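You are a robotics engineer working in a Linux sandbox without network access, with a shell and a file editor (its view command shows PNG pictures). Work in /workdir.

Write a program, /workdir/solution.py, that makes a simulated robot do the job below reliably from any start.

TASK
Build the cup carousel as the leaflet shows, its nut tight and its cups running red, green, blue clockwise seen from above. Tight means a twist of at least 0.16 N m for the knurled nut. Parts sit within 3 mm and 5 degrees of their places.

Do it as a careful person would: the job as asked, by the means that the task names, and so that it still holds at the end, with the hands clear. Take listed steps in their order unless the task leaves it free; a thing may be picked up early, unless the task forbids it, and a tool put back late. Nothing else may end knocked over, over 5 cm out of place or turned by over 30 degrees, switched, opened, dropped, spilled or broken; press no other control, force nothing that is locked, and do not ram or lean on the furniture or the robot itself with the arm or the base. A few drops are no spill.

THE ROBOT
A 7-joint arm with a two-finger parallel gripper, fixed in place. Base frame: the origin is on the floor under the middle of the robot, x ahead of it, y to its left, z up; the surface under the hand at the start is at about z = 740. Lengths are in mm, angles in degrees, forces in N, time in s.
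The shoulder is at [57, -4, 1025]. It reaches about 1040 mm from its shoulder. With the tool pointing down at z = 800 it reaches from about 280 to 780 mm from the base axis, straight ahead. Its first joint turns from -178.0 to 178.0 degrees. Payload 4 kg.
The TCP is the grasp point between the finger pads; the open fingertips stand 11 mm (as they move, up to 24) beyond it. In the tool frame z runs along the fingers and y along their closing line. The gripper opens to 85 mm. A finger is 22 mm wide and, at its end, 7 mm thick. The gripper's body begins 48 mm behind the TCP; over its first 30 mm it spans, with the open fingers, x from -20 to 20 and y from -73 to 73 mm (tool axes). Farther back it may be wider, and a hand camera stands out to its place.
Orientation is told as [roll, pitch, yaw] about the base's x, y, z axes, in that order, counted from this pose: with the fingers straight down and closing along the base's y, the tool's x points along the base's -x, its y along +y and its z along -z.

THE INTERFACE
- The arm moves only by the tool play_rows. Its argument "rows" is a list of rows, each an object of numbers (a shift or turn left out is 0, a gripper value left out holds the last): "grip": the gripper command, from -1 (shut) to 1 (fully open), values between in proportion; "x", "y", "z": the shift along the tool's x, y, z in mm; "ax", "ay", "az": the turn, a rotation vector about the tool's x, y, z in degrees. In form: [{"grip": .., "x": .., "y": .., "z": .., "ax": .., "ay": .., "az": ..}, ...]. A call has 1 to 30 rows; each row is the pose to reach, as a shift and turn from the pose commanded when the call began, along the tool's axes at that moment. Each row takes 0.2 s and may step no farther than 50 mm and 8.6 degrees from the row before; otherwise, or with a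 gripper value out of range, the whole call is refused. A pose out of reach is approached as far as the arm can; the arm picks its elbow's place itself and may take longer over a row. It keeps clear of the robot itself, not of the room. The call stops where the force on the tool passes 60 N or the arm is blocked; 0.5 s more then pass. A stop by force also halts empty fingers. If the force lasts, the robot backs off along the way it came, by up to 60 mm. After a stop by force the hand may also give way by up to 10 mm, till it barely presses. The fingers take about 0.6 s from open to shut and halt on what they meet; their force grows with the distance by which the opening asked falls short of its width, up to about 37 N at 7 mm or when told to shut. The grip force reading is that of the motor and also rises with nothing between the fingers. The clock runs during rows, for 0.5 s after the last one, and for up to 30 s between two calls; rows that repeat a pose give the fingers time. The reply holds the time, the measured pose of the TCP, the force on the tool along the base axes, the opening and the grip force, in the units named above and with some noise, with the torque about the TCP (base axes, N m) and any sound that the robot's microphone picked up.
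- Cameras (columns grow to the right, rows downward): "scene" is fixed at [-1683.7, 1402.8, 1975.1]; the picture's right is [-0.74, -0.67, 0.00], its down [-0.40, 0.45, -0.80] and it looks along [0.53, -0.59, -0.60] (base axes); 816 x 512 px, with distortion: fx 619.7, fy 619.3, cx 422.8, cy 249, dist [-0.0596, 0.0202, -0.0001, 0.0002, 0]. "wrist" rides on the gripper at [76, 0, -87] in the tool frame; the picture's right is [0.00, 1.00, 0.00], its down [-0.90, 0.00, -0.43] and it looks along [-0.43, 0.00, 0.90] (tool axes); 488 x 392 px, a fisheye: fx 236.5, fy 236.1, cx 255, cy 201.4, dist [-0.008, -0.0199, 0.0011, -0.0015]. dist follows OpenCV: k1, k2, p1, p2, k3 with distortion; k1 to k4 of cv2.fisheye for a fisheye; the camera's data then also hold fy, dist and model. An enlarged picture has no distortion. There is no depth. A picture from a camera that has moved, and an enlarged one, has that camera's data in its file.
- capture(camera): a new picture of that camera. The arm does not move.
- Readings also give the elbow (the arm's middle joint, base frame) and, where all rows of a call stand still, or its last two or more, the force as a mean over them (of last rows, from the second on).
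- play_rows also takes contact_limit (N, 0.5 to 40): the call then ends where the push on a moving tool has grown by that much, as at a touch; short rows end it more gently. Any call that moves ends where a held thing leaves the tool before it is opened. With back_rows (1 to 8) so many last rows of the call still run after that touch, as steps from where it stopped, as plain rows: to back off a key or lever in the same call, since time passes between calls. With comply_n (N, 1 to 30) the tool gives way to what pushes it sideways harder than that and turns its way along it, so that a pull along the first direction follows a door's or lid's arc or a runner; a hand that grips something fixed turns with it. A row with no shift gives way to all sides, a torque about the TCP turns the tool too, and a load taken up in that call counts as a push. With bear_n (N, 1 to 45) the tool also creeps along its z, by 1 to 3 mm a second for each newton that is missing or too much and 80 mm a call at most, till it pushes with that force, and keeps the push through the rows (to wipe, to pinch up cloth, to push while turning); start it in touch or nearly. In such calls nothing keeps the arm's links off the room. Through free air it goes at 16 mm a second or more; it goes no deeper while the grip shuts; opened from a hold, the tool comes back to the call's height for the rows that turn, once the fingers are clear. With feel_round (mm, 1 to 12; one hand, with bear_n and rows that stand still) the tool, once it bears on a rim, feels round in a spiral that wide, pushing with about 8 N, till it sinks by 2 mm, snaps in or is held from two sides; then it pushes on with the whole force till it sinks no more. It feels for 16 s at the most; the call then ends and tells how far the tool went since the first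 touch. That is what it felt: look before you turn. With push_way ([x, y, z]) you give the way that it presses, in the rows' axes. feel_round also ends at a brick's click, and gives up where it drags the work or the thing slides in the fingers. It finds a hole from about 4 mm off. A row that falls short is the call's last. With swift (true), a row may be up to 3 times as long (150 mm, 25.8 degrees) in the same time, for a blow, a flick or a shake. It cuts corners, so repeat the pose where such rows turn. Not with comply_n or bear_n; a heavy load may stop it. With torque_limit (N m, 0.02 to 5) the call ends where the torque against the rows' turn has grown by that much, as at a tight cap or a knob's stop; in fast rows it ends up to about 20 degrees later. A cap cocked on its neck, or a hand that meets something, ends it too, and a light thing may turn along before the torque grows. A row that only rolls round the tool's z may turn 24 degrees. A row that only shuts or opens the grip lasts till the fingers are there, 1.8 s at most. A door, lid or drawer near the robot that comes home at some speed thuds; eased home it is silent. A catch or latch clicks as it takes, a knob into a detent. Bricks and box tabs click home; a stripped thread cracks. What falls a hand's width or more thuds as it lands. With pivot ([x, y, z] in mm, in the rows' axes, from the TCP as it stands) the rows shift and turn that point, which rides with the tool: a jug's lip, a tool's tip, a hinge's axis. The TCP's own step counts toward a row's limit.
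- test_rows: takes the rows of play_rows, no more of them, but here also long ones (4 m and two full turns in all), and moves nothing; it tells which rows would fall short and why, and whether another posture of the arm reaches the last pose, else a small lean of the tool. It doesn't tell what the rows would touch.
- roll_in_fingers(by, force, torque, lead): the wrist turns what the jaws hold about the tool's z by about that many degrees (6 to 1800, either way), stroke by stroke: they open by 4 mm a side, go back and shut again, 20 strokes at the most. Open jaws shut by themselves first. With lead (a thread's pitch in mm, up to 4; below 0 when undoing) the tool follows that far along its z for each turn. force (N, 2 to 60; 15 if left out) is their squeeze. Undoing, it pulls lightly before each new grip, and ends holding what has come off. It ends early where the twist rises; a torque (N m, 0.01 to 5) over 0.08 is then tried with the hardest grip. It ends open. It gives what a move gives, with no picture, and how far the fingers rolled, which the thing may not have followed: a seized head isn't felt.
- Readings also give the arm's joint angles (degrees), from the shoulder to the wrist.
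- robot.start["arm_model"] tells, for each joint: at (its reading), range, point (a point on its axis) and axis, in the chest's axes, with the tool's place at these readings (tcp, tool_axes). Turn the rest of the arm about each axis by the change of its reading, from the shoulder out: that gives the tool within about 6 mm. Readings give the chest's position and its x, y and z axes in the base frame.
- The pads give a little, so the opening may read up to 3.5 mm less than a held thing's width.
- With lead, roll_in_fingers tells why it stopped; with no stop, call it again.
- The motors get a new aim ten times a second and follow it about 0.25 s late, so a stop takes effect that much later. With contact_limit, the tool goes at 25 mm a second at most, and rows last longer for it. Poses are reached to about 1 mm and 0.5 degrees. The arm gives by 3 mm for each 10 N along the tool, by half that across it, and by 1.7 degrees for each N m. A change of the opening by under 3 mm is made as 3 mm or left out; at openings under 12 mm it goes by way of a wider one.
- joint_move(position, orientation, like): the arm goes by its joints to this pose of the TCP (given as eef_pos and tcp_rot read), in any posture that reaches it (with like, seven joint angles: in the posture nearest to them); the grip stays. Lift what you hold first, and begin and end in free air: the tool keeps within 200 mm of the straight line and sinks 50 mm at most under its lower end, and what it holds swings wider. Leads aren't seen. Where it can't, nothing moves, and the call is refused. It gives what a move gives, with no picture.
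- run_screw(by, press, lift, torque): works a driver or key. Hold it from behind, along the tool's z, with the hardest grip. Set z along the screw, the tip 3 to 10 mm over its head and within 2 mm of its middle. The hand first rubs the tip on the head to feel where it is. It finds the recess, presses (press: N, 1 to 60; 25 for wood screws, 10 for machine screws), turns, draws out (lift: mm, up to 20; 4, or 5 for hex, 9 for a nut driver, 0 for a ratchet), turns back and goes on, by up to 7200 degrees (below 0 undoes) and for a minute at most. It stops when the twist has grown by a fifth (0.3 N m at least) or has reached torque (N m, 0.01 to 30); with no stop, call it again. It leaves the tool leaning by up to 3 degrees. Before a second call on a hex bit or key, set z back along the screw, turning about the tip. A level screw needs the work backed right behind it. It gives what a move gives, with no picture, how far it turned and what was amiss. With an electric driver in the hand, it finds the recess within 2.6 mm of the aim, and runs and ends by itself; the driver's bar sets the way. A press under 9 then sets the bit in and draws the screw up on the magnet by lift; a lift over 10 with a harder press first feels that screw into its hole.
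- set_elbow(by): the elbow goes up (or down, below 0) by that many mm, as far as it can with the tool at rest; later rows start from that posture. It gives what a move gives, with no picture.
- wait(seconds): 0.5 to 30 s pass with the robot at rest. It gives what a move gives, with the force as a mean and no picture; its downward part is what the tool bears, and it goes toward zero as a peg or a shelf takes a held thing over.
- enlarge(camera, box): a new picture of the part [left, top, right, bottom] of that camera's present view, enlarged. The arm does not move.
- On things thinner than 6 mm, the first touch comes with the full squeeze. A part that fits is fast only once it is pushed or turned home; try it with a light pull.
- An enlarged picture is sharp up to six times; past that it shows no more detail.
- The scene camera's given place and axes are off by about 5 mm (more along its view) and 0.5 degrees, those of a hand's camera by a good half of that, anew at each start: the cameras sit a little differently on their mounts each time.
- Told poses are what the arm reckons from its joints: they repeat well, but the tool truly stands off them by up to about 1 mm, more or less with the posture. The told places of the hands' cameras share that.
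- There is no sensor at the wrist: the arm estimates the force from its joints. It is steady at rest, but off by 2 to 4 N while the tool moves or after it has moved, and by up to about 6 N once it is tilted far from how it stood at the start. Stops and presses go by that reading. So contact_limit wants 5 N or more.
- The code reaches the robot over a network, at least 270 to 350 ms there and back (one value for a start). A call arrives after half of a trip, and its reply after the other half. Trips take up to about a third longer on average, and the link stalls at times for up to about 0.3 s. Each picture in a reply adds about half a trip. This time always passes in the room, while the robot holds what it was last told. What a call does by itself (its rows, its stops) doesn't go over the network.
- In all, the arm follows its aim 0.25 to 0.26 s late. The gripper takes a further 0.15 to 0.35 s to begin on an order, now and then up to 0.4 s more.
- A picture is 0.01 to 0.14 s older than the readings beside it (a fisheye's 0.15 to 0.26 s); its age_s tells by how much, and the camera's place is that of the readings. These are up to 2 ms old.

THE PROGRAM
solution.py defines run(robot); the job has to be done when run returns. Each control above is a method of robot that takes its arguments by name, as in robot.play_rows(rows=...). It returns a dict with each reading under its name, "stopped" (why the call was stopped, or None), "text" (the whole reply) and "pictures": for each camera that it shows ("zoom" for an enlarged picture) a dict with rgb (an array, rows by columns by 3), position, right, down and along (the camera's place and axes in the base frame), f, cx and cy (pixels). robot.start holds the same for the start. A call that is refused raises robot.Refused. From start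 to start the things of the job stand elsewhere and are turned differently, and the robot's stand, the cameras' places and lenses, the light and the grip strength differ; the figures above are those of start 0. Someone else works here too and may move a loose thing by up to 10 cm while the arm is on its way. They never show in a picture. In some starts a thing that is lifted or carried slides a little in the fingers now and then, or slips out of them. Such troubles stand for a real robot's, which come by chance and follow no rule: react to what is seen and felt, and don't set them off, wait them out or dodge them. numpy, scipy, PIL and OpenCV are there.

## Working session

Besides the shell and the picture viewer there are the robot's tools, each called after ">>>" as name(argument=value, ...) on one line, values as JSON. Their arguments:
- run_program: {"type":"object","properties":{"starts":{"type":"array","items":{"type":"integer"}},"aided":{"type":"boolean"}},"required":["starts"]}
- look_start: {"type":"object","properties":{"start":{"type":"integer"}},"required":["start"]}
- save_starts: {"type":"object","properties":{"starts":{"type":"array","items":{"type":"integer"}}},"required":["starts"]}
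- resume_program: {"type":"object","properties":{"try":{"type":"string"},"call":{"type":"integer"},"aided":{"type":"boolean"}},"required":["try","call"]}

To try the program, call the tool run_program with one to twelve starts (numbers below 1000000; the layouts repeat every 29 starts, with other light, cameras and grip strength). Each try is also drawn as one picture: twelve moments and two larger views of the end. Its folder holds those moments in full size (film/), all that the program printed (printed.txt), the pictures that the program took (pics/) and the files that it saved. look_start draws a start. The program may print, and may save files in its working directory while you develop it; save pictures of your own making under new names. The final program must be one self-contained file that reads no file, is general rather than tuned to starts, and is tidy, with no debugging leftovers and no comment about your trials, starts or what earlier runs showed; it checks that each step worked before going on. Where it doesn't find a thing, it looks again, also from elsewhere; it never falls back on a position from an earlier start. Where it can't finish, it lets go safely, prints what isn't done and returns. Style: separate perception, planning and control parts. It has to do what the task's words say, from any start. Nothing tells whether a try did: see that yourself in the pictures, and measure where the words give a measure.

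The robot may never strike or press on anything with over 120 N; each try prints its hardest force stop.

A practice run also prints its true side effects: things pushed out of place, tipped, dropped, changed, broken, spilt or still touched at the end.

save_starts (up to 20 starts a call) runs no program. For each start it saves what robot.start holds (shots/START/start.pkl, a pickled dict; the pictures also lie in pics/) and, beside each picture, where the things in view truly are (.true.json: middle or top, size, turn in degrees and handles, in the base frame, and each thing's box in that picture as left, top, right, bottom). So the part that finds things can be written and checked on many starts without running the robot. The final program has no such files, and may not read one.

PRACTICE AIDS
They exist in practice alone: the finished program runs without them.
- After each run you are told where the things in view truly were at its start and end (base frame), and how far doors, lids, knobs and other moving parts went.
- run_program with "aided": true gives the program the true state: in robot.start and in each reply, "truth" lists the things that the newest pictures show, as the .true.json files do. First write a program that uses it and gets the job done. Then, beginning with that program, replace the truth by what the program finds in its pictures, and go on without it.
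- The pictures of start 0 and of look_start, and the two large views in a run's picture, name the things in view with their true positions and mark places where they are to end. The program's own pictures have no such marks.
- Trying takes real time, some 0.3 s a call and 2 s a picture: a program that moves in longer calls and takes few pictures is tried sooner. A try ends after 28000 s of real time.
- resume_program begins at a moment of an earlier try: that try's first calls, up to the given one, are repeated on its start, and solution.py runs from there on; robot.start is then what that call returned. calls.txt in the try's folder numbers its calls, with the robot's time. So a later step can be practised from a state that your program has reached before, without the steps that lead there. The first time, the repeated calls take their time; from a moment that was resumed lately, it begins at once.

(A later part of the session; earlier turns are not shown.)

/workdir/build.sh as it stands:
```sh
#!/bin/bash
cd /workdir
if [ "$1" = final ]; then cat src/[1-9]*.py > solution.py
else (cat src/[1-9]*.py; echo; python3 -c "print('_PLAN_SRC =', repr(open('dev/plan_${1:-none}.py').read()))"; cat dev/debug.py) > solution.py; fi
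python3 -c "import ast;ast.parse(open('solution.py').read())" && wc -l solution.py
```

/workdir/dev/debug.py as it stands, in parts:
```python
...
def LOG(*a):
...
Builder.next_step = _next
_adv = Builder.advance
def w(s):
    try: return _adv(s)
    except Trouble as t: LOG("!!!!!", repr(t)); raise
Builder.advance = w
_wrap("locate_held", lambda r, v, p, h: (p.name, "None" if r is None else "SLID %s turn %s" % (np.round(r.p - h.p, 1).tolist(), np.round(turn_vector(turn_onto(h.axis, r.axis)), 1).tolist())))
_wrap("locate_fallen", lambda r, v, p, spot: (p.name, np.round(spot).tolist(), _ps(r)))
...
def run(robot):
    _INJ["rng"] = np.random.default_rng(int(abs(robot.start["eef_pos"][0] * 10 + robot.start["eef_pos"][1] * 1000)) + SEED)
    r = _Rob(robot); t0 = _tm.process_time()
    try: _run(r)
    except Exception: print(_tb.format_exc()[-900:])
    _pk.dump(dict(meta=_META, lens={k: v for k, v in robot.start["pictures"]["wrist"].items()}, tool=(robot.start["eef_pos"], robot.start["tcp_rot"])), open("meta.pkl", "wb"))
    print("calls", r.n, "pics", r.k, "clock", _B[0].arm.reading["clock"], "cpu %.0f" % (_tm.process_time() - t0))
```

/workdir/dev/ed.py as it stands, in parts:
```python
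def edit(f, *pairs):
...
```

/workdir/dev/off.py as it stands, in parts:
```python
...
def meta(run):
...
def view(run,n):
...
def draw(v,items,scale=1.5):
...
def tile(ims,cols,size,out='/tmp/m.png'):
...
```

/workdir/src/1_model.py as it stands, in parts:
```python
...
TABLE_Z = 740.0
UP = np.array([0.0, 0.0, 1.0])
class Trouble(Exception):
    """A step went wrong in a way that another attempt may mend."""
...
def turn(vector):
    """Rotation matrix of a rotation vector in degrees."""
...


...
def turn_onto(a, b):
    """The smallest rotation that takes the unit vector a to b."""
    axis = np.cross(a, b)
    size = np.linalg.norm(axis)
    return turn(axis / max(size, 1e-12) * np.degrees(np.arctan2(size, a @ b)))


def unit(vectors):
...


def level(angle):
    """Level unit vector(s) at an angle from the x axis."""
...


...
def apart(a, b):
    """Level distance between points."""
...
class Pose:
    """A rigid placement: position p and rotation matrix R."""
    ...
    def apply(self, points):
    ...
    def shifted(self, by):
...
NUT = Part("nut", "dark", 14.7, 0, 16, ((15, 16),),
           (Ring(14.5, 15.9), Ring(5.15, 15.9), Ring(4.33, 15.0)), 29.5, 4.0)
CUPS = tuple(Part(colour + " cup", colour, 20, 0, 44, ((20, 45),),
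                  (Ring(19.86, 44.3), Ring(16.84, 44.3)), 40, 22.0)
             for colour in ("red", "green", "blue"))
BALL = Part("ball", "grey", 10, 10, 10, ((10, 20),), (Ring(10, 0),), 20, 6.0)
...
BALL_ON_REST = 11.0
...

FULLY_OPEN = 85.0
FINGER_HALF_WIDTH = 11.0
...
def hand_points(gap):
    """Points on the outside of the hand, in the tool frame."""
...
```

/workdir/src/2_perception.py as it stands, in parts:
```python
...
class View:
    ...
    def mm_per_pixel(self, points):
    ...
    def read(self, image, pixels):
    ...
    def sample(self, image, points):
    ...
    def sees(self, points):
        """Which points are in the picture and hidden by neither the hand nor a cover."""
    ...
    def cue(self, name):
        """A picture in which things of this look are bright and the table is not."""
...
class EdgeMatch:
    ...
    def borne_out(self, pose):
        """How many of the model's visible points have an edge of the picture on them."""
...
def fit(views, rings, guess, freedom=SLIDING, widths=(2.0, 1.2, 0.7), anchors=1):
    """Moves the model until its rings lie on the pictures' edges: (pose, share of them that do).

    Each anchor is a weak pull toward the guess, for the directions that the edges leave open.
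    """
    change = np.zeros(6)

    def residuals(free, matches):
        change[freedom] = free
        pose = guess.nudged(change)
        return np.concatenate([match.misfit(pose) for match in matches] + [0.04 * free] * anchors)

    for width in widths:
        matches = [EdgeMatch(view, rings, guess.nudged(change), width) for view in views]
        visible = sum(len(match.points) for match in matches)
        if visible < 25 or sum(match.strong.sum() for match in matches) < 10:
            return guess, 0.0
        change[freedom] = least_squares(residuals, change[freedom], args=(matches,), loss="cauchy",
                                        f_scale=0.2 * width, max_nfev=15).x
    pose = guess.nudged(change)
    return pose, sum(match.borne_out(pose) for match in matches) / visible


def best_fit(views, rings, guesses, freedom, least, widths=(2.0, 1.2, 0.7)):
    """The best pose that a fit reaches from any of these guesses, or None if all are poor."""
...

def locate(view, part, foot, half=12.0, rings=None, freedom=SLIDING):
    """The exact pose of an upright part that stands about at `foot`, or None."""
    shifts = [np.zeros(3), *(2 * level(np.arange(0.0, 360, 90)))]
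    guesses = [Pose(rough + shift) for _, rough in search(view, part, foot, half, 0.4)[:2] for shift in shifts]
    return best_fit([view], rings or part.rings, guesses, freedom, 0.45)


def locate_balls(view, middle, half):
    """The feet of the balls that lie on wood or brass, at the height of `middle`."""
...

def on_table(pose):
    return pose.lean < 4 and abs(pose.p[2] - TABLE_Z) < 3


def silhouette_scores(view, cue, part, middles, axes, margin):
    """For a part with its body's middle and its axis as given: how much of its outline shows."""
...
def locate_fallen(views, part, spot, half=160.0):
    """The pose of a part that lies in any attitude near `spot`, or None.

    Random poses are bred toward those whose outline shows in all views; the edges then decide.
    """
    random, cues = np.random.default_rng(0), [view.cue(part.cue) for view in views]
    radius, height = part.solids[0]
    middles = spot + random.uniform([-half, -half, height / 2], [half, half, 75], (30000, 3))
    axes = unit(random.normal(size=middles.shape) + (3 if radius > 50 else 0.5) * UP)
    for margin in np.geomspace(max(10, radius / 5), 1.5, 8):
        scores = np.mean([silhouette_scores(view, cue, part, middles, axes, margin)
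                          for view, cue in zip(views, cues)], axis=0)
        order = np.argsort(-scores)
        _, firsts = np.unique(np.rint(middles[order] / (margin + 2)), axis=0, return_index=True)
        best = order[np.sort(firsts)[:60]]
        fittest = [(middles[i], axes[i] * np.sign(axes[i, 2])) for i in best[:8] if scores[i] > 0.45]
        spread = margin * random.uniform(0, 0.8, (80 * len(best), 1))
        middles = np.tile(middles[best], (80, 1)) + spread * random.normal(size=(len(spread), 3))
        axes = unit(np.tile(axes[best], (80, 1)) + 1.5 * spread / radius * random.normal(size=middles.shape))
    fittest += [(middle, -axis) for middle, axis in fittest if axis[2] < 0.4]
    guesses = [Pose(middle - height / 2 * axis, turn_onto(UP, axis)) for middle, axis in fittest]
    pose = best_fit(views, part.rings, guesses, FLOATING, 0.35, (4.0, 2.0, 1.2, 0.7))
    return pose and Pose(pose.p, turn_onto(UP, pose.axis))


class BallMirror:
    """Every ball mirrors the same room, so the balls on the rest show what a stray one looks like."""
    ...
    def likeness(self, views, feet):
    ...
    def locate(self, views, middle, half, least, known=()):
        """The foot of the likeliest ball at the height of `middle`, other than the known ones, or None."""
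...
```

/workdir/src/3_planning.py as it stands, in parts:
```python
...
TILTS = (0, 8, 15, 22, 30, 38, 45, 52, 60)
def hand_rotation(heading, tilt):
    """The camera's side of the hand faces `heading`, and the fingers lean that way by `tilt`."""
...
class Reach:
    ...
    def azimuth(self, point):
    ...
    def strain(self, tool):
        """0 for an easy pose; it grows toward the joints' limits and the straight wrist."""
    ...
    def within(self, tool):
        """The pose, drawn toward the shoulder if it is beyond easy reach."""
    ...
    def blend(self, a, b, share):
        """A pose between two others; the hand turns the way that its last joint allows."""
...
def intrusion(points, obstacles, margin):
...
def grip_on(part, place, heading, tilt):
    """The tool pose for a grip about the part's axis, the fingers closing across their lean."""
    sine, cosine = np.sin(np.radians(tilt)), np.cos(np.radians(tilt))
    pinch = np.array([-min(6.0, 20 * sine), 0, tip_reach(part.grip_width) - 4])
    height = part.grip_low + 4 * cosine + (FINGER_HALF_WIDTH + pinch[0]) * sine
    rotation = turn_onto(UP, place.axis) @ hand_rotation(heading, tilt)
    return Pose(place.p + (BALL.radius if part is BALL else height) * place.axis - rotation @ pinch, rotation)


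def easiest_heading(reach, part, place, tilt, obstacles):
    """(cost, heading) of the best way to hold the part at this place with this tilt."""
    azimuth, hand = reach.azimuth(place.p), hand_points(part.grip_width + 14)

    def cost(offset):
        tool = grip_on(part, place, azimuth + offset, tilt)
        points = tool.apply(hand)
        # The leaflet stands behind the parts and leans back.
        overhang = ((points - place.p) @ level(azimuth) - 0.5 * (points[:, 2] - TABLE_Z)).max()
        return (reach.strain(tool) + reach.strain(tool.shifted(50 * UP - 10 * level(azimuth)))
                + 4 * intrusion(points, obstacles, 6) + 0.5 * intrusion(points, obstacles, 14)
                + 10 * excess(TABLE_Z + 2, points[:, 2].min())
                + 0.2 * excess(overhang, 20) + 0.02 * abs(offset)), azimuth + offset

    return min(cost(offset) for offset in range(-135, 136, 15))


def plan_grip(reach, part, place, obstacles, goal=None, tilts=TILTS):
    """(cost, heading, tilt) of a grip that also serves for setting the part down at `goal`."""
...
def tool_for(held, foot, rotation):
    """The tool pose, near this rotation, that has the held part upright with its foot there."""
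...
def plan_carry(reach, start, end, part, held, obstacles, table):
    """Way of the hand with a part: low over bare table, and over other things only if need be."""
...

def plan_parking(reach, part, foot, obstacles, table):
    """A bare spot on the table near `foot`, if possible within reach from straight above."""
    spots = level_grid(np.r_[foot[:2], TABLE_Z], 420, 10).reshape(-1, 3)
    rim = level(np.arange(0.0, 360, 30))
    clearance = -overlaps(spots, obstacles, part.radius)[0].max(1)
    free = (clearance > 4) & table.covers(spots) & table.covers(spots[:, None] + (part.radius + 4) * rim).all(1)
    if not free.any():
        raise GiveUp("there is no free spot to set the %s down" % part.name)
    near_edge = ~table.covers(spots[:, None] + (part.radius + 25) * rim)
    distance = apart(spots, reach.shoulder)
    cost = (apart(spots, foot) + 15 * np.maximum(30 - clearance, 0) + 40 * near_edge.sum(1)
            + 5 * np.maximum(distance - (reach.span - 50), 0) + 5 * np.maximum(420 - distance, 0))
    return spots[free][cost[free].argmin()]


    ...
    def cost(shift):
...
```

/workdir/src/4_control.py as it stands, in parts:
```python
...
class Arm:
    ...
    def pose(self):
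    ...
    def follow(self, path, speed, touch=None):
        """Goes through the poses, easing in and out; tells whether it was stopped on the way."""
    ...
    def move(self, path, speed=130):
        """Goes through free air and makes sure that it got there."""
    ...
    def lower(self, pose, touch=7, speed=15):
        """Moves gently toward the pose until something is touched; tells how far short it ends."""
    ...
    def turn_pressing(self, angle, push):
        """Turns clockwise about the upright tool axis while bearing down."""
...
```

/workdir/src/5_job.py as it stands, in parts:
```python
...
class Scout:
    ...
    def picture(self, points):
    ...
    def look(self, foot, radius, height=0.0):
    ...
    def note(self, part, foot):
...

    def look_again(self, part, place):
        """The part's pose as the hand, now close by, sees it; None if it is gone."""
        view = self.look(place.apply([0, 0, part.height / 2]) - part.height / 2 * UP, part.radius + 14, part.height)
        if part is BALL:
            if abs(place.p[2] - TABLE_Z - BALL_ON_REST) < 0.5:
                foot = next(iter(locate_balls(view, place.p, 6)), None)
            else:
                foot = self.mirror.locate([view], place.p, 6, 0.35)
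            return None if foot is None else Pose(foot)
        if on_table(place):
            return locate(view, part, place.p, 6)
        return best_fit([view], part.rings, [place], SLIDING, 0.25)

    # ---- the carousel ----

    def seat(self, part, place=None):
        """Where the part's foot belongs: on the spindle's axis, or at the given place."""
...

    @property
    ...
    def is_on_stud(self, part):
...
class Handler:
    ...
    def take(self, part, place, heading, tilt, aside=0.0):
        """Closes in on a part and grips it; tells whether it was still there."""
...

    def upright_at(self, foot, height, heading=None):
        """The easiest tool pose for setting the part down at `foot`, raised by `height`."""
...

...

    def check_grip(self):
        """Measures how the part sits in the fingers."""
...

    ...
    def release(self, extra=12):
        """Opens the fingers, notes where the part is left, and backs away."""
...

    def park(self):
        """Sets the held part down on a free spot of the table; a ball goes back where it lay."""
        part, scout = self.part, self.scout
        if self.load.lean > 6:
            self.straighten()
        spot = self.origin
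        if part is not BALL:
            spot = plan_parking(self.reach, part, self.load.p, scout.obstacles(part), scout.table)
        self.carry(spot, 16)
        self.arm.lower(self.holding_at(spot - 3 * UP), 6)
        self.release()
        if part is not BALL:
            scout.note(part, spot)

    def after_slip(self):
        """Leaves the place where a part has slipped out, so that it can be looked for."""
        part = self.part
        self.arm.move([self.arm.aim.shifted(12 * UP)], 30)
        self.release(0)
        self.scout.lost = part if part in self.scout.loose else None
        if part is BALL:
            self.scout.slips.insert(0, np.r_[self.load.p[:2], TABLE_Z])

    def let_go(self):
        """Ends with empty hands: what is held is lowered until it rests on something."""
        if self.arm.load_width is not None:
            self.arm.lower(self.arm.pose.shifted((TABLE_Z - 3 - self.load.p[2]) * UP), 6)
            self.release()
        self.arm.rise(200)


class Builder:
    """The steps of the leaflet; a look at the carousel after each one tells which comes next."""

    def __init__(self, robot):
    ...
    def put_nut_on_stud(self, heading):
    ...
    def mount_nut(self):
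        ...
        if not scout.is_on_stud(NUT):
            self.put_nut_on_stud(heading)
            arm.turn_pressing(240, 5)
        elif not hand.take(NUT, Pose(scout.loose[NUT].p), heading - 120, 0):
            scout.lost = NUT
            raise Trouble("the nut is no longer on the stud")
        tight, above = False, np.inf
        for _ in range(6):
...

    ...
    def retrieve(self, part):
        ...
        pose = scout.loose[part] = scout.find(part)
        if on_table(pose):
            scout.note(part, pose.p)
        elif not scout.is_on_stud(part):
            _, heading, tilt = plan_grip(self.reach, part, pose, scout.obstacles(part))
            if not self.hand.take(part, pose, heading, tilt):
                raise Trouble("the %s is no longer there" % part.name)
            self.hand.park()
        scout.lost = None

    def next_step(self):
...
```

```bash
cd /workdir && for s in 3 25 14; do echo == $s; grep -B3 -E "Blocked|carousel is not" runs/016_start$s/log.txt | cut -c1-250; done; grep -E 'INJ|locate_fallen|mirror.*[0-9]$| 6 None' runs/016_start3/log.txt | cut -c1-150;  grep -m1 -B14 'stuck' runs/016_start3/log.txt | cut -c1-200
```

```text
== 3
== 25
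== 14
#126 270.6 play {'rows': 22} [570.0, 525.1, 803.9] F [1.8, -0.8, 1.3] g 19.9 25.7 j [47, 60, 3, 54, -4, 51, 2]  move<carry<carry<mount_ball
#127 PIC [167, 194, 363, 363] look<check_target<mount_ball
    fit r59 n7 [547.45, 490.03, 760.0] lean 0.0 d=[0.0, 0.0, 0.0] q=0.00
!!!!! Trouble('the carousel is not where it was')
    locate_fallen ('ball cage', [442.0, 623.0, 740.0], '[442.2, 624.11, 739.56] lean 0.2')
#85 INJECTED drop of ball row 11 of 22 [461.9, 364.1, 778.4]
    mirror [462.67, 364.41, 740.0] 200 [460.67, 361.81, 740.0] 0.8
    mirror [460.67, 361.81, 740.0] 6 None None
    mirror [462.67, 364.41, 740.0] 200 [460.67, 361.81, 740.0] 0.77
    mirror [460.67, 361.81, 740.0] 6 None None
    mirror [462.67, 364.41, 740.0] 200 [460.67, 361.81, 740.0] 0.8
    mirror [460.67, 361.81, 740.0] 6 [460.07, 364.51, 740.0] 0.36
#190 INJECTED drop of ball row 4 of 20 [398.3, 452.3, 791.4]
#294 INJECTED drop of turntable row 17 of 29 [632.5, 325.6, 853.4]
    locate_fallen ('turntable', [640.0, 324.0, 740.0], '[671.66, 302.18, 761.06] lean 14.5')
#357 INJECTED drop of nut row 6 of 20 [517.0, 284.7, 821.7]
    locate_fallen ('nut', [517.0, 284.0, 740.0], '[521.2, 251.28, 739.58] lean 1.1')
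#416 INJECTED drop of red cup row 10 of 16 [523.4, 256.8, 834.8]
    locate_fallen ('red cup', [523.0, 257.0, 740.0], '[508.4, 237.55, 739.12] lean 1.2')
#464 INJECTED drop of green cup row 12 of 19 [572.5, 297.4, 840.4]
    locate_fallen ('green cup', [572.0, 297.0, 740.0], '[527.39, 251.16, 739.63] lean 1.7')
#513 INJECTED drop of blue cup row 9 of 16 [540.5, 395.8, 842.1]
    locate_fallen ('blue cup', [541.0, 396.0, 740.0], '[431.52, 431.45, 739.24] lean 4.0')
    locate_fallen ('blue cup', [550.0, 395.0, 740.0], '[551.82, 397.16, 779.8] lean 4.4')
    locate_fallen ('blue cup', [551.0, 396.0, 740.0], '[553.5, 397.73, 779.94] lean 5.0')
    locate_fallen ('blue cup', [551.0, 397.0, 740.0], '[549.57, 399.63, 779.6] lean 4.6')
    locate_fallen ('blue cup', [552.0, 398.0, 740.0], '[547.79, 393.42, 779.97] lean 9.8')
    locate_fallen ('blue cup', [547.0, 393.0, 740.0], '[551.2, 395.99, 780.25] lean 6.1')
    locate_fallen ('blue cup', [548.0, 394.0, 740.0], '[546.22, 396.02, 779.76] lean 5.1')
    locate_fallen ('blue cup', [551.0, 395.0, 740.0], '[547.76, 398.61, 779.76] lean 5.6')
#541 PIC [186, 178, 323, 317] look<check_grip<mount_cup
    fit r20 n2 [549.57, 394.03, 795.02] lean 2.0 d=[-0.29, -1.39, -1.87] q=0.53
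    fit r20 n2 [552.31, 390.88, 796.68] lean 6.5 d=[2.45, -4.54, 2.8] q=0.49
    fit r20 n2 [540.52, 398.16, 796.36] lean 13.6 d=[-9.35, 2.74, 5.47] q=0.54
    fit r20 n2 [554.23, 395.98, 795.43] lean 2.1 d=[4.37, 0.56, 8.54] q=0.53
    fit r20 n2 [557.13, 392.31, 786.97] lean 7.3 d=[7.27, -3.11, 4.09] q=0.34
    locate_held ('blue cup', 'SLID [-9.6, -1.8, -0.8] turn [2.5, -13.3, 0.3]')
#542 PIC [163, 22, 420, 281] look<check_target<mount_cup
    fit r84 n4 [590.92, 357.17, 777.0] lean 0.0 d=[-0.62, 0.34, 0.0] q=0.54
#543 1286.9 play {'rows': 4} [549.3, 396.4, 835.8] F [1.6, -0.9, 0.5] g 40.2 14.6 j [58, 48, 18, 79, 8, 43, -58]  move<settle<set_onto<mount_cup
#544 1288.3 play {'rows': 3} [549.4, 396.3, 835.8] F [1.7, -0.8, 0.2] g 40.2 14.3 j [58, 48, 18, 79, 8, 43, -57]  move<settle<set_onto<mount_cup
#545 1289.8 play {'rows': 3} [548.9, 395.9, 836.2] F [2.1, -0.6, -0.2] g 40.2 14.4 j [58, 48, 18, 78, 7, 44, -58]  move<settle<set_onto<mount_cup
#546 1292.0 play {'rows': 8, 'contact_limit': 6} [549.3, 396.6, 831.0] F [1.2, 0.6, 1.8] g 40.2 14.3 j [58, 49, 18, 79, 7, 43, -58] stopped in row 7: the force on the tool changed by as much as was as
#547 1293.9 play {'rows': 5, 'contact_limit': 6} [548.8, 396.8, 830.6] F [1.7, 0.5, 1.8] g 40.2 14.7 j [58, 49, 18, 79, 7, 43, -58] stopped in row 5: the force on the tool changed by as much as was as
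!!!!! Trouble('the blue cup stuck above its pocket')
```

```bash
cd /workdir && python3 - <<'E'
import sys; sys.path.insert(0,'dev')
from off import *
ims=[]
for s in (3,25,12,14):
    run='runs/016_start%d'%s; M=meta(run)['meta']
    ks=[k for k in sorted(M) if 'find_spare' in M[k]['who']]; v=view(run,ks[1])
    rest=[t['centre'] for t in v.m['truth'] if t['name']=='ball rest'][0]
    mi=BallMirror(v,locate_balls(v,np.r_[rest[:2],751.],65)); n=0
    for k in sorted(M):
        if 'look_again<take<take_ball' in M[k]['who']:
            v=view(run,k); B=np.array([t['centre'] for t in v.m['truth'] if t['name']=='bearing ball'])
            if not len(B): continue
            b=B[apart(B,v.tool.p).argmin()]
            f=mi.locate([v],b-10*UP,6,-1)
            print(s,k,b,'err',np.round(f-b+10*UP,1)[:2],'%.2f'%mi.likeness([v],f[None])[0], 'atTrue %.2f'%mi.likeness([v],(b-10*UP)[None])[0], 'mmpp %.2f'%v.mm_per_pixel(b))
            if b[2]!=761:
                n+=1
                if n<3: ims.append(v.picture['rgb'][...,::-1])
                if n>=3: break
tile(ims,4,300)
E
```

```text
3 80 [397. 472. 761.] err [-0.9  0.3] 0.47 atTrue 0.36 mmpp 0.11
3 109 [461. 362. 750.] err [-1.2  2.4] 0.35 atTrue 0.13 mmpp 0.11
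3 126 [461. 362. 750.] err [-0.9  2.7] 0.34 atTrue 0.14 mmpp 0.11
3 143 [461. 362. 750.] err [-0.9  2.4] 0.36 atTrue 0.14 mmpp 0.11
25 94 [408. 555. 761.] err [-1.5  0.6] 0.47 atTrue 0.36 mmpp 0.11
25 120 [476. 445. 750.] err [-1.2  1.5] 0.36 atTrue 0.22 mmpp 0.11
25 141 [387. 519. 761.] err [-1.2  0.6] 0.54 atTrue 0.42 mmpp 0.11
25 162 [372. 576. 761.] err [-1.5  1.5] 0.52 atTrue 0.32 mmpp 0.11
25 191 [454. 479. 750.] err [3.  3.6] 0.32 atTrue -0.03 mmpp 0.11
25 208 [454. 479. 750.] err [3.  3.3] 0.32 atTrue -0.02 mmpp 0.11
12 115 [399. 566. 761.] err [-1.8 -0.6] 0.45 atTrue 0.13 mmpp 0.11
12 141 [360. 492. 750.] err [2.7 3.3] 0.27 atTrue -0.06 mmpp 0.11
12 158 [360. 492. 750.] err [2.4 3.3] 0.27 atTrue -0.04 mmpp 0.11
12 175 [360. 492. 750.] err [2.4 3.6] 0.27 atTrue -0.03 mmpp 0.11
14 94 [354. 464. 761.] err [-0.6  0. ] 0.41 atTrue 0.39 mmpp 0.12
14 120 [477. 390. 750.] err [-2.1  0.9] 0.35 atTrue 0.21 mmpp 0.12
14 150 [476. 392. 750.] err [-0.9  0.3] 0.33 atTrue 0.30 mmpp 0.12
14 167 [476. 392. 750.] err [-0.9  0.3] 0.34 atTrue 0.30 mmpp 0.12
```

View /tmp/m.png

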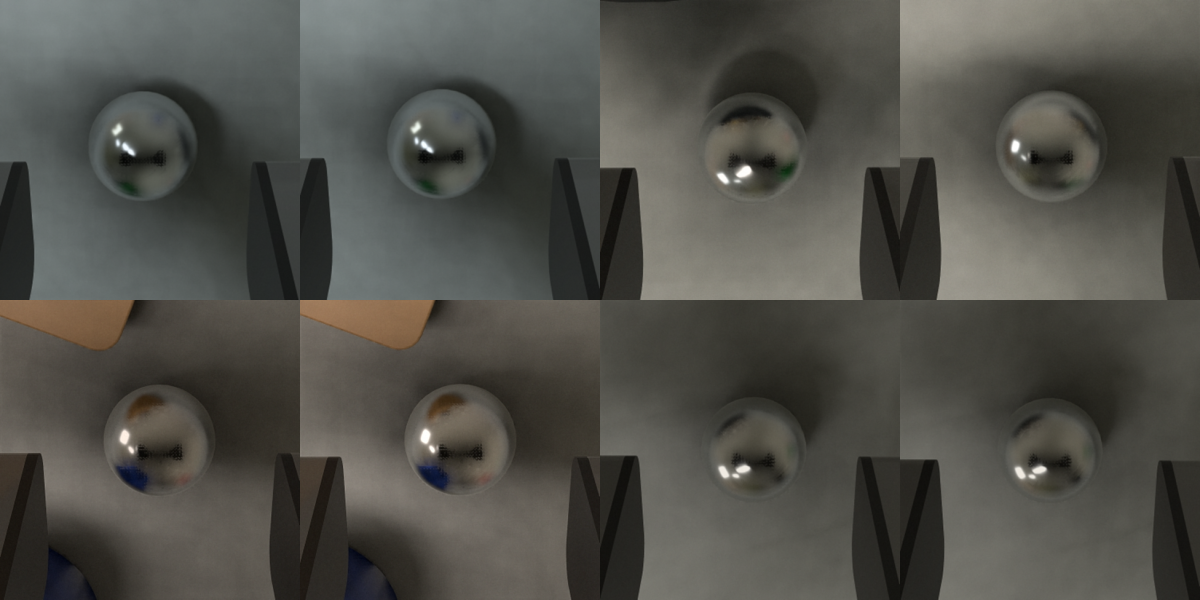

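```bash
cd /workdir && for s in 3 25; do grep -m2 -B3 "did not get" runs/016_start$s/log.txt | cut -c1-250; done; grep -A2 -m3 'TEXT' runs/016_start3/log.txt | cut -c1-250; python3 - <<'E'
import sys; sys.path.insert(0,'dev')
from off import *
run='runs/016_start3'; M=meta(run)['meta']
ks=[k for k in sorted(M) if 525<k<=542][-4:]; print(ks,[M[k]['who'][:20] for k in ks])
v=view(run,541); h=Pose(*v.m['load'][1:]); print(v.grain, v.mm_per_pixel((v.tool@h).p))
g=lambda im:(255*(im/255.)**0.5).astype(np.uint8)
u=view('runs/016_start14',127)
tile([g(view(run,k).picture['rgb'][...,::-1]) for k in ks[:2]]+[g(draw(v,[(CUPS[2].rings,v.tool@h)])),u.picture['rgb'][...,::-1]],2,520)
E
```

```text
    TEXT ['fingers rolled: 770.0', 'strokes: 5'] [0.25, 0.2, 0.26]
#398 982.9 roll {'by': 1800, 'force': 15, 'torque': 0.3, 'lead': 1.25} [590.7, 356.9, 828.1] F [0.7, -0.2, 1.1] g 44.1 0.0 j [46, 58, 30, 57, -26, 71, -156]  screw<mount_nut
    TEXT ['fingers rolled: 900.0', 'strokes: 6'] [0.13, 0.12, 0.17]
#399 1029.5 roll {'by': 1800, 'force': 15, 'torque': 0.3, 'lead': 1.25} [591.3, 357.4, 827.7] F [0.8, -0.9, 0.7] g 44.1 0.0 j [27, 58, -17, 55, 16, 69, 41] the twist at the wrist rose to the torque asked for screw<mount_nut
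    TEXT ['fingers rolled: 251.0', 'strokes: 5', 'stopped: the twist at the wrist rose to the torque asked for'] [0.2, -0.01, 0.21]
#400 1031.0 play {'rows': {'grip': -0.02352941176470591}} [591.3, 357.4, 827.8] F [0.8, -1.1, 0.8] g 41.0 0.1 j [27, 58, -17, 55, 16, 69, 41]  set_gap<release<mount_nut
#401 1033.1 play {'rows': 6} [591.6, 357.5, 873.3] F [1.3, -1.6, -0.1] g 41.0 0.1 j [27, 55, -18, 52, 15, 75, 41]  move<release<mount_nut
[531, 535, 541, 542] ['look<pick<mount_cup', 'look<look_again<take', 'look<check_grip<moun', 'look<check_target<mo']
0.5874360203742981 0.20288640672523392
```

View /tmp/m.png

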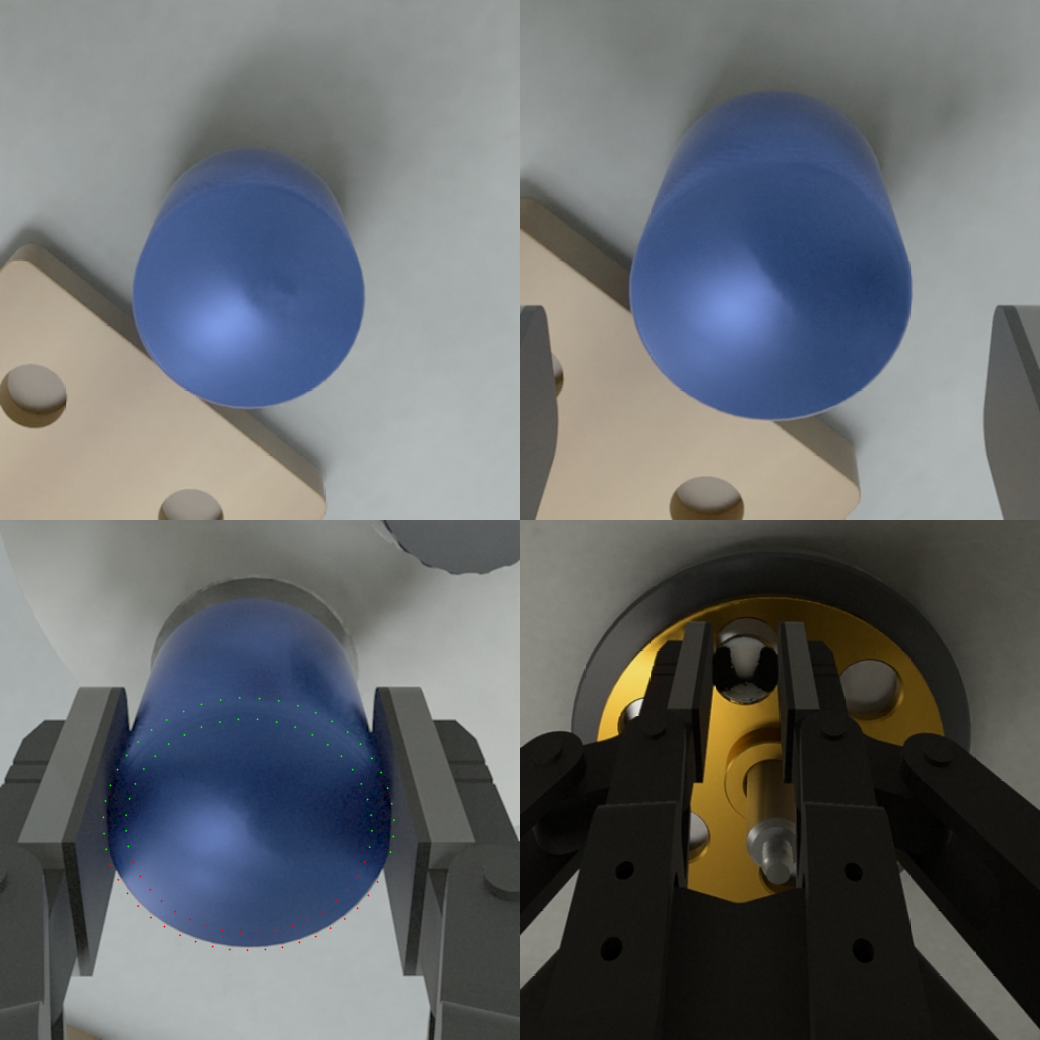

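```bash
cd /workdir && grep -A4 'INJ' runs/016_start25/log.txt | tail -5 | cut -c1-260;  grep -n 'stopped in' runs/016_start3/log.txt | grep -v lower | cut -c1-260 | head -5; grep -h 'fit r20 n2' runs/014_*/log.txt runs/013_*/log.txt | awk '{print $NF}' | cut -c3-5 | sort | uniq -c | tr '\n' ' '; python3 - <<'E'
import sys; sys.path.insert(0,'dev')
from off import *
def mouth(view,pose):
    out=level(np.arange(0.,360,10)); L=view.cue('light')
    rim=pose.apply(18.3*out+44.6*UP); ins=pose.apply(14.5*out+44.6*UP)
    s=view.sees(rim); d=view.sample(L,rim)-view.sample(L,ins)
    return np.round(np.percentile(d[s],[25,50,75]),2) if s.any() else None
for run in ('runs/016_start3','runs/014_start8','runs/014_start27'):
  M=meta(run)['meta']; n=0
  for k in sorted(M):
    if 'pick<mount_cup' in M[k]['who'] and 'look_again' in M[k]['who'] or 'circle' in M[k]['who'] and k>410 and k<525:
        v=view(run,k)
        for t in v.m['truth']:
            if t['name']=='sorting cup' and apart(t['centre'],v.tool.p)<130 and n<16:
                n+=1; print(run[-7:],k,t['centre'],t['tilt'],mouth(v,Pose(np.array(t['centre'])-22.3*UP)))
E
```

```text
#167 INJECTED drop of ball row 14 of 18 [454.8, 474.5, 778.3]
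#168 363.6 play {'rows': {'grip': -1.0}} [455.9, 476.0, 783.5] F [0.2, -1.3, 6.9] g 0.0 22.3 j [42, 58, -18, 65, 18, 59, 50]  move<carry<carry<mount_ball
!!!!! Trouble('a part slipped out of the fingers')
#169 364.9 play {'rows': 3} [454.9, 474.2, 790.0] F [0.0, -1.0, -1.2] g 0.0 24.0 j [42, 57, -18, 65, 17, 60, 50] stopped in row 3: the held thing left the tool; the commanded pose is  move<after_slip<recover
#170 366.3 play {'rows': 3} [454.7, 474.4, 802.0] F [1.6, -1.2, -1.7] g 0.0 24.0 j [42, 56, -18, 64, 17, 62, 50]  move<after_slip<recover
63:#36 74.1 play {'rows': 3} [441.8, 623.5, 781.2] F [1.2, -0.7, 1.0] g 0.0 19.6 j [49, 64, -25, 55, 30, 50, -16] stopped in row 3: the held thing left the tool; the commanded pose is  move<carry<carry<mount_disc
65:#37 75.0 play {'rows': 3} [442.3, 623.7, 786.4] F [1.1, -1.4, -0.4] g 0.0 20.4 j [49, 64, -26, 55, 30, 51, -15] stopped in row 1: the held thing left the tool; the commanded pose is  move<after_slip<recover
140:#87 183.4 play {'rows': 3} [462.8, 364.0, 790.5] F [1.1, 0.4, 0.5] g 0.0 18.0 j [39, 48, -6, 84, 6, 48, -10] stopped in row 3: the held thing left the tool; the commanded pose is  move<after_slip<recover
      9 0.4       6 0.5       3 0.6       1 0.7      20 0.8      80 0.9      36 1.0 _start3 411 [602.0, 140.0, 762.0] 0 [0.54 0.63 0.74]
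_start3 425 [509.0, 238.0, 762.0] 0 [-0.39  0.61  0.79]
_start3 425 [434.0, 284.0, 762.0] 0 [1.06 1.33 1.45]
_start3 427 [509.0, 238.0, 762.0] 0 [0.   0.71 0.82]
_start3 427 [434.0, 284.0, 762.0] 0 [1.11 1.41 1.48]
_start3 429 [509.0, 238.0, 762.0] 0 [0.1  0.56 0.74]
_start3 429 [434.0, 284.0, 762.0] 0 [-0.61  0.72  1.1 ]
_start3 438 [509.0, 238.0, 762.0] 0 [0.6  0.7  0.85]
_start3 438 [434.0, 284.0, 762.0] 0 None
_start3 459 [434.0, 284.0, 762.0] 0 [0.52 0.61 0.83]
_start3 473 [645.0, 374.0, 803.0] 0 [0.58 0.74 1.  ]
_start3 473 [527.0, 252.0, 762.0] 0 [0.47 0.97 1.14]
_start3 475 [645.0, 374.0, 803.0] 0 [0.06 0.47 0.63]
_start3 475 [527.0, 252.0, 762.0] 0 [0.91 1.21 1.31]
_start3 477 [645.0, 374.0, 803.0] 0 [0.42 0.49 0.61]
_start3 477 [527.0, 252.0, 762.0] 0 [0.33 1.02 1.23]
```

```bash
cd /workdir && python3 - <<'E'
import sys; sys.path.insert(0,'dev')
from ed import edit
edit('src/1_model.py',
('''FULLY_OPEN = 85.0''','''
def turned_over(part, pose):
    """The pose that fills the same space with the part's ends swapped."""
    return Pose(pose.apply(part.height * UP), turn_onto(UP, -pose.axis))


def is_upside_down(pose):
    return pose.lean > 135


def on_table(pose):
    return pose.lean < 4 and abs(pose.p[2] - TABLE_Z) < 3


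FULLY_OPEN = 85.0'''),
('''    axis = np.cross(a, b)
    size = np.linalg.norm(axis)
    return turn(axis / max(size, 1e-12) * np.degrees(np.arctan2(size, a @ b)))''','''    axis = np.cross(a, b) + [1e-12, 0, 0]
    size = np.linalg.norm(axis)
    return turn(axis / size * np.degrees(np.arctan2(size, a @ b)))'''))
edit('src/2_perception.py',
('''def on_table(pose):
    return pose.lean < 4 and abs(pose.p[2] - TABLE_Z) < 3


''',''),
('if visible < 25 or sum(match.strong.sum() for match in matches) < 10:','if sum(match.strong.sum() for match in matches) < 8:'),
('''        visible = sum(len(match.points) for match in matches)
''',''),
('''    return pose, sum(match.borne_out(pose) for match in matches) / visible
''','''    visible = sum(len(match.points) for match in matches)
    return pose, sum(match.borne_out(pose) for match in matches) / max(visible, 25)
'''),
('''def locate(view, part, foot''','''def mouth_evidence(views, pose):
    """Above 0 if a cup at this pose shows a hollow at its top, below 0 if it is closed there."""
    out, top = level(np.arange(0.0, 360, 10)), CUPS[0].far_edge * UP
    rim, inside = pose.apply(top + 18.3 * out), pose.apply(top + 14.5 * out)
    steps = [(view.sample(view.cue("light"), rim) - view.sample(view.cue("light"), inside))[view.sees(rim)]
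             for view in views if unit(view.eye.p - pose.apply(top)) @ pose.axis > 0.2]
    return max((np.percentile(step, 70) - 0.25 for step in steps if len(step) > 12), default=0.0)


def locate(view, part, foot'''),
('''    return best_fit([view], rings or part.rings, guesses, freedom, 0.45)
''','''    pose = best_fit([view], rings or part.rings, guesses, freedom, 0.45)
    return None if pose and part in CUPS and mouth_evidence([view], pose) < 0 else pose
'''),
('''    return pose and Pose(pose.p, turn_onto(UP, pose.axis))
''','''    if pose and part in CUPS:
        pose = max(pose, turned_over(part, pose), key=lambda option: mouth_evidence(views, option))
    return pose
'''))
edit('src/3_planning.py',
('''    sine, cosine = np.sin(np.radians(tilt)), np.cos(np.radians(tilt))
    pinch''','''    place = turned_over(part, place) if is_upside_down(place) else place
    sine, cosine = np.sin(np.radians(tilt)), np.cos(np.radians(tilt))
    pinch'''),
('''def easiest_heading(reach, part, place, tilt, obstacles):''','''def easiest_heading(reach, part, place, tilt, obstacles, offsets=range(-135, 136, 15)):'''),
('''    return min(cost(offset) for offset in range(-135, 136, 15))''','''    return min(map(cost, offsets))'''),
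('''def plan_parking''','''def plan_swing(reach, start, end, height):
    """Way of the hand with a part that it turns as it goes: up to this height, across and down."""
    first, last = (tool.shifted((height - tool.p[2]) * UP) for tool in (start, end))
    return [reach.within(reach.blend(first, last, share)) for share in np.linspace(0, 1, 25)] + [end]


def plan_lying(reach, part, held, tilt, spot, obstacles):
    """The tool pose that has the held part on its side at `spot`, across the arm's reach."""
    def option(offset):
        rotation = hand_rotation(reach.azimuth(spot) + offset, tilt - 90)
        tool = Pose(spot + part.radius * UP - rotation @ held.apply(part.height / 2 * UP), rotation)
        return reach.strain(tool) + 4 * intrusion(tool.apply(hand_points(FULLY_OPEN)), obstacles, 8), offset, tool

    return min(map(option, (-120, -105, -90, -75, -60, 60, 75, 90, 105, 120)))[2]


def plan_parking'''))
edit('src/3_planning.py',
(''', obstacles, offsets=range(-135, 136, 15)):''',''', obstacles):'''),
('''    return min(map(cost, offsets))''','''    return min(map(cost, range(-135, 136, 15)))'''))
s=open('src/5_job.py').read()
a=s.index('    def look_again'); b=s.index('    # ---- the carousel')
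s=s[:a]+'''    def look_again(self, part, place):
        """The pose of a part on the table or of a ball in the rest as seen from close by, or None."""
        if part is BALL and abs(place.p[2] - TABLE_Z - BALL_ON_REST) < 0.5:
            return next(map(Pose, locate_balls(self.look(place.p, 24, 20), place.p, 6)), None)
        if part is not BALL and on_table(place):
            return locate(self.look(place.p, part.radius + 14, part.height), part, place.p, 6)
        return place

'''+s[b:]
a=s.index('    def upright_at'); b=s.index('    def check_grip')
s=s[:a]+'''    def upright_at(self, foot, heading=None):
        """The tool pose for setting the held part down at `foot`; by default, the easiest."""
        if heading is None:
            _, heading = easiest_heading(self.reach, self.part, Pose(foot), self.tilt, self.scout.obstacles(self.part))
        return tool_for(self.held, foot, hand_rotation(heading, self.tilt))

    def carry(self, foot, height, heading=None):
        """Brings the held part, upright, to this height above `foot`."""
        end = self.upright_at(foot, heading).shifted(height * UP)
        obstacles = self.scout.obstacles(self.part)
        path = plan_carry(self.reach, self.arm.aim, end, self.part, self.held, obstacles, self.scout.table)
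        self.arm.move(path[:1], 40)
        self.arm.move(path[1:], 40 if self.part is BALL else 70)

'''+s[b:]
a=s.index('    def park('); b=s.index('    def let_go')
s=s[:a]+'''    def park(self):
        """Stands the held part on a free spot of the table; a ball goes back where it lay.

        A cup that is upside down is laid on its side, from where a second grip can stand it up.
        """
        arm, scout, part, load = self.arm, self.scout, self.part, self.load
        obstacles = scout.obstacles(part)
        spot = self.origin if part is BALL else plan_parking(self.reach, part, load.p, obstacles, scout.table)
        if is_upside_down(load):
            end = plan_lying(self.reach, part, self.held, self.tilt, spot, obstacles)
        else:
            end = self.upright_at(spot)
        if load.lean > 6:
            height = TABLE_Z + 135 + part.radius * np.sin(np.radians(load.lean))
            path = plan_swing(self.reach, arm.aim, end.shifted(16 * UP), height)
            arm.move(path[:1], 30)
            arm.move(path[1:], 60)
        else:
            self.carry(spot, 16)
        arm.lower(end.shifted(-3 * UP), 6)
        self.release()
        if part in scout.loose and not is_upside_down(load):
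            scout.note(part, spot)
        scout.lost = part if is_upside_down(load) else None

    def after_slip(self):
        """Leaves the place where a part has slipped out, so that it can be looked for."""
        self.scout.lost = self.part if self.part in self.scout.loose else None
        if self.part is BALL:
            self.scout.slips.insert(0, np.r_[self.load.p[:2], TABLE_Z])
        self.arm.follow([self.arm.aim.shifted(15 * UP)], 30)
        self.release(0)

'''+s[b:]
open('src/5_job.py','w').write(s)
edit('src/5_job.py',
('''        if on_table(pose):
            scout.note(part, pose.p)
        elif not scout.is_on_stud(part):
            _, heading, tilt = plan_grip(self.reach, part, pose, scout.obstacles(part))
            if not self.hand.take(part, pose, heading, tilt):
                raise Trouble("the %s is no longer there" % part.name)
            self.hand.park()
        scout.lost = None
''','''        if on_table(pose) or scout.is_on_stud(part):
            scout.note(part, pose.p if on_table(pose) else None)
            scout.lost = None
            return
        tilts = (52, 60) if is_upside_down(pose) else TILTS
        _, heading, tilt = plan_grip(self.reach, part, pose, scout.obstacles(part), None, tilts)
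        self.hand.take(part, pose, heading, tilt)
        self.hand.park()
'''),
('''        elif not hand.take(NUT, Pose(scout.loose[NUT].p), heading - 120, 0):
            scout.lost = NUT
            raise Trouble("the nut is no longer on the stud")
        tight''','''        else:
            hand.take(NUT, Pose(scout.loose[NUT].p), heading, 0)
        arm.turn_pressing(240, 5)
        tight'''),
('''            self.put_nut_on_stud(heading)
            arm.turn_pressing(240, 5)
''','''            self.put_nut_on_stud(heading)
'''))
edit('dev/debug.py',
('''_adv = Builder.advance
def w(s):
    try: return _adv(s)
    except Trouble as t: LOG("!!!!!", repr(t)); raise
Builder.advance = w
''','''_print, _TR = print, []
def print(*a, **k):
    if "file" not in k and str(a[0]).startswith("Trying again"): LOG("!!!!!", a[0][14:]); _TR.append(a[0][14:-1])
    else: _print(*a, **k)
'''),
('''    print("calls"''','''    print(dict(Counter(_TR)), "calls"'''))
E
cat > dev/plan_all.py <<'E'
SEED=2
def inject(name, n, rng):
    if "cup" in name: return rng.uniform(0.4, 0.8) if n <= 2 else None
    if n == 1 or (name == "ball" and n == 4): return rng.uniform(0.3, 0.9)
E
./build.sh all
```

```text
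1840 solution.py
```

>>> run_program(starts=[3,25,12,14], aided=true)

```text
start 3: the program ran to its end; ended at 1563 s after 613 calls; force stops 0; side effects: none; picture: runs/017_start3/film.png
truly, at the start (base frame, mm): carousel base middle [591.0, 356.0, 775.0], turned -140.0 degrees; ball cage middle [442.0, 624.0, 748.0], turned -36.0 degrees; bearing ball middle [304.0, 488.0, 761.0], turned -36.0 degrees; bearing ball middle [338.0, 463.0, 761.0], turned -36.0 degrees; bearing ball middle [372.0, 438.0, 761.0], turned -36.0 degrees; bearing ball middle [329.0, 522.0, 761.0], turned -36.0 degrees; bearing ball middle [363.0, 497.0, 761.0], turned -36.0 degrees; bearing ball middle [397.0, 472.0, 761.0], turned -36.0 degrees; turntable middle [885.0, 286.0, 752.0], turned 119.0 degrees; sorting cup middle [602.0, 140.0, 762.0], turned 138.0 degrees; sorting cup middle [434.0, 284.0, 762.0], turned 70.0 degrees; sorting cup middle [527.0, 480.0, 762.0], turned -107.0 degrees; knurled nut middle [573.0, 213.0, 748.0], turned 10.0 degrees; ball rest middle [350.0, 480.0, 747.0], turned -36.0 degrees
truly, at the end (base frame, mm): carousel base middle [591.0, 356.0, 775.0], turned -140.0 degrees; ball cage middle [591.0, 357.0, 768.0], turned 142.0 degrees; turntable middle [591.0, 357.0, 789.0], turned 160.0 degrees; sorting cup middle [603.0, 140.0, 762.0], turned 139.0 degrees; sorting cup middle [434.0, 284.0, 762.0], turned 70.0 degrees; sorting cup middle [527.0, 480.0, 762.0], turned -107.0 degrees; knurled nut middle [591.0, 356.0, 810.0], turned -111.0 degrees; ball rest middle [351.0, 480.0, 747.0], turned -36.0 degrees; leaflet middle [686.0, 659.0, 873.0], turned -41.0 degrees
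Stopped: the arm did not get to its place. Not done: nut, red cup, green cup, blue cup.
The hand could not be taken clear: the arm did not get to its place.
{'a part slipped out of the fingers': 8, 'the arm did not get to its place': 8, 'the nut did not meet the stud': 5, 'the nut did not come tight on its seat': 1} calls 613 pics 141 clock 1562.4 cpu 70

start 25: the program ran to its end; ended at 1359 s after 578 calls; force stops 0; side effects: none; picture: runs/017_start25/film.png
truly, at the start (base frame, mm): carousel base middle [575.0, 468.0, 775.0], turned 51.0 degrees; ball cage middle [475.0, 672.0, 748.0], turned -112.0 degrees; bearing ball middle [314.0, 561.0, 761.0], turned -30.0 degrees; bearing ball middle [350.0, 540.0, 761.0], turned -30.0 degrees; bearing ball middle [387.0, 519.0, 761.0], turned -30.0 degrees; bearing ball middle [335.0, 597.0, 761.0], turned -30.0 degrees; bearing ball middle [371.0, 576.0, 761.0], turned -30.0 degrees; bearing ball middle [408.0, 555.0, 761.0], turned -30.0 degrees; turntable middle [738.0, 318.0, 752.0], turned 46.0 degrees; sorting cup middle [551.0, 274.0, 762.0], turned -31.0 degrees; sorting cup middle [441.0, 378.0, 762.0], turned -47.0 degrees; sorting cup middle [384.0, 786.0, 762.0], turned 97.0 degrees; knurled nut middle [384.0, 420.0, 748.0], turned 21.0 degrees; ball rest middle [361.0, 558.0, 747.0], turned -30.0 degrees
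truly, at the end (base frame, mm): carousel base middle [575.0, 468.0, 775.0], turned 51.0 degrees; ball cage middle [575.0, 468.0, 768.0], turned -129.0 degrees; turntable middle [575.0, 468.0, 789.0], turned 31.0 degrees; sorting cup middle [603.0, 517.0, 803.0], turned 7.0 degrees; sorting cup middle [604.0, 419.0, 803.0], turned -50.0 degrees; sorting cup middle [519.0, 467.0, 803.0], turned -95.0 degrees; knurled nut middle [575.0, 468.0, 810.0], turned -90.0 degrees; ball rest middle [361.0, 558.0, 747.0], turned -30.0 degrees; leaflet middle [822.0, 687.0, 873.0], turned -54.0 degrees
The carousel is built.
{'a part slipped out of the fingers': 8, 'the arm did not get to its place': 2} calls 578 pics 139 clock 1359.0 cpu 69

start 12: the program ran to its end; ended at 1124 s after 439 calls; force stops 0; side effects: none; picture: runs/017_start12/film.png
truly, at the start (base frame, mm): carousel base middle [526.0, 522.0, 775.0], turned -53.0 degrees; ball cage middle [279.0, 765.0, 748.0], turned -57.0 degrees; bearing ball middle [314.0, 607.0, 761.0], turned -52.0 degrees; bearing ball middle [340.0, 573.0, 761.0], turned -52.0 degrees; bearing ball middle [365.0, 540.0, 761.0], turned -52.0 degrees; bearing ball middle [347.0, 632.0, 761.0], turned -52.0 degrees; bearing ball middle [398.0, 566.0, 761.0], turned -52.0 degrees; turntable middle [678.0, 272.0, 752.0], turned 115.0 degrees; sorting cup middle [362.0, 359.0, 762.0], turned -140.0 degrees; sorting cup middle [509.0, 214.0, 762.0], turned 104.0 degrees; sorting cup middle [310.0, 471.0, 762.0], turned 28.0 degrees; knurled nut middle [509.0, 361.0, 748.0], turned 39.0 degrees; ball rest middle [356.0, 586.0, 747.0], turned -52.0 degrees; white plug middle [123.0, 745.0, 747.0], turned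 -45.0 degrees
truly, at the end (base frame, mm): carousel base middle [526.0, 522.0, 775.0], turned -53.0 degrees; ball cage middle [526.0, 522.0, 768.0], turned 136.0 degrees; turntable middle [526.0, 522.0, 789.0], turned 93.0 degrees; sorting cup middle [595.0, 537.0, 806.0], turned -87.0 degrees; sorting cup middle [509.0, 214.0, 762.0], turned 104.0 degrees; sorting cup middle [310.0, 471.0, 762.0], turned 28.0 degrees; knurled nut middle [526.0, 522.0, 810.0], turned -100.0 degrees; ball rest middle [357.0, 587.0, 747.0], turned -52.0 degrees
Stopped: the arm did not get to its place. Not done: red cup, green cup, blue cup.
The hand could not be taken clear: the arm did not get to its place.
{'a part slipped out of the fingers': 6, 'the fingers met something on the way down to the red cup': 2, 'the arm did not get to its place': 8} calls 439 pics 101 clock 1124.0 cpu 62

start 14: the program ran to its end; ended at 1053 s after 423 calls; force stops 0; side effects: none; picture: runs/017_start14/film.png
truly, at the start (base frame, mm): carousel base middle [547.0, 490.0, 775.0], turned -75.0 degrees; ball cage middle [403.0, 712.0, 748.0], turned 142.0 degrees; bearing ball middle [260.0, 474.0, 761.0], turned -32.0 degrees; bearing ball middle [296.0, 451.0, 761.0], turned -32.0 degrees; bearing ball middle [331.0, 429.0, 761.0], turned -32.0 degrees; bearing ball middle [283.0, 509.0, 761.0], turned -32.0 degrees; bearing ball middle [318.0, 487.0, 761.0], turned -32.0 degrees; bearing ball middle [354.0, 464.0, 761.0], turned -32.0 degrees; turntable middle [798.0, 202.0, 752.0], turned -76.0 degrees; sorting cup middle [666.0, 82.0, 762.0], turned 180.0 degrees; sorting cup middle [509.0, 265.0, 762.0], turned 125.0 degrees; sorting cup middle [237.0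, 660.0, 762.0], turned 6.0 degrees; knurled nut middle [695.0, 319.0, 748.0], turned 38.0 degrees; ball rest middle [307.0, 469.0, 747.0], turned -32.0 degrees; white plug middle [158.0, 710.0, 747.0], turned -45.0 degrees; blue plug middle [124.0, 746.0, 747.0], turned -45.0 degrees
truly, at the end (base frame, mm): carousel base middle [547.0, 490.0, 775.0], turned -75.0 degrees; ball cage middle [547.0, 490.0, 768.0], turned 113.0 degrees; turntable middle [547.0, 490.0, 789.0], turned -90.0 degrees; sorting cup middle [420.0, 561.0, 760.0], turned 140.0 degrees; sorting cup middle [509.0, 265.0, 762.0], turned 125.0 degrees; sorting cup middle [237.0, 660.0, 762.0], turned 6.0 degrees; knurled nut middle [547.0, 490.0, 810.0], turned -55.0 degrees; ball rest middle [308.0, 469.0, 747.0], turned -32.0 degrees; white plug middle [158.0, 710.0, 747.0], turned -45.0 degrees
Stopped: the arm did not get to its place. Not done: red cup, green cup, blue cup.
The hand could not be taken clear: the arm did not get to its place.
{'a part slipped out of the fingers': 5, 'the arm did not get to its place': 8, 'the red cup is not where it was': 1} calls 423 pics 105 clock 1052.4 cpu 61
```

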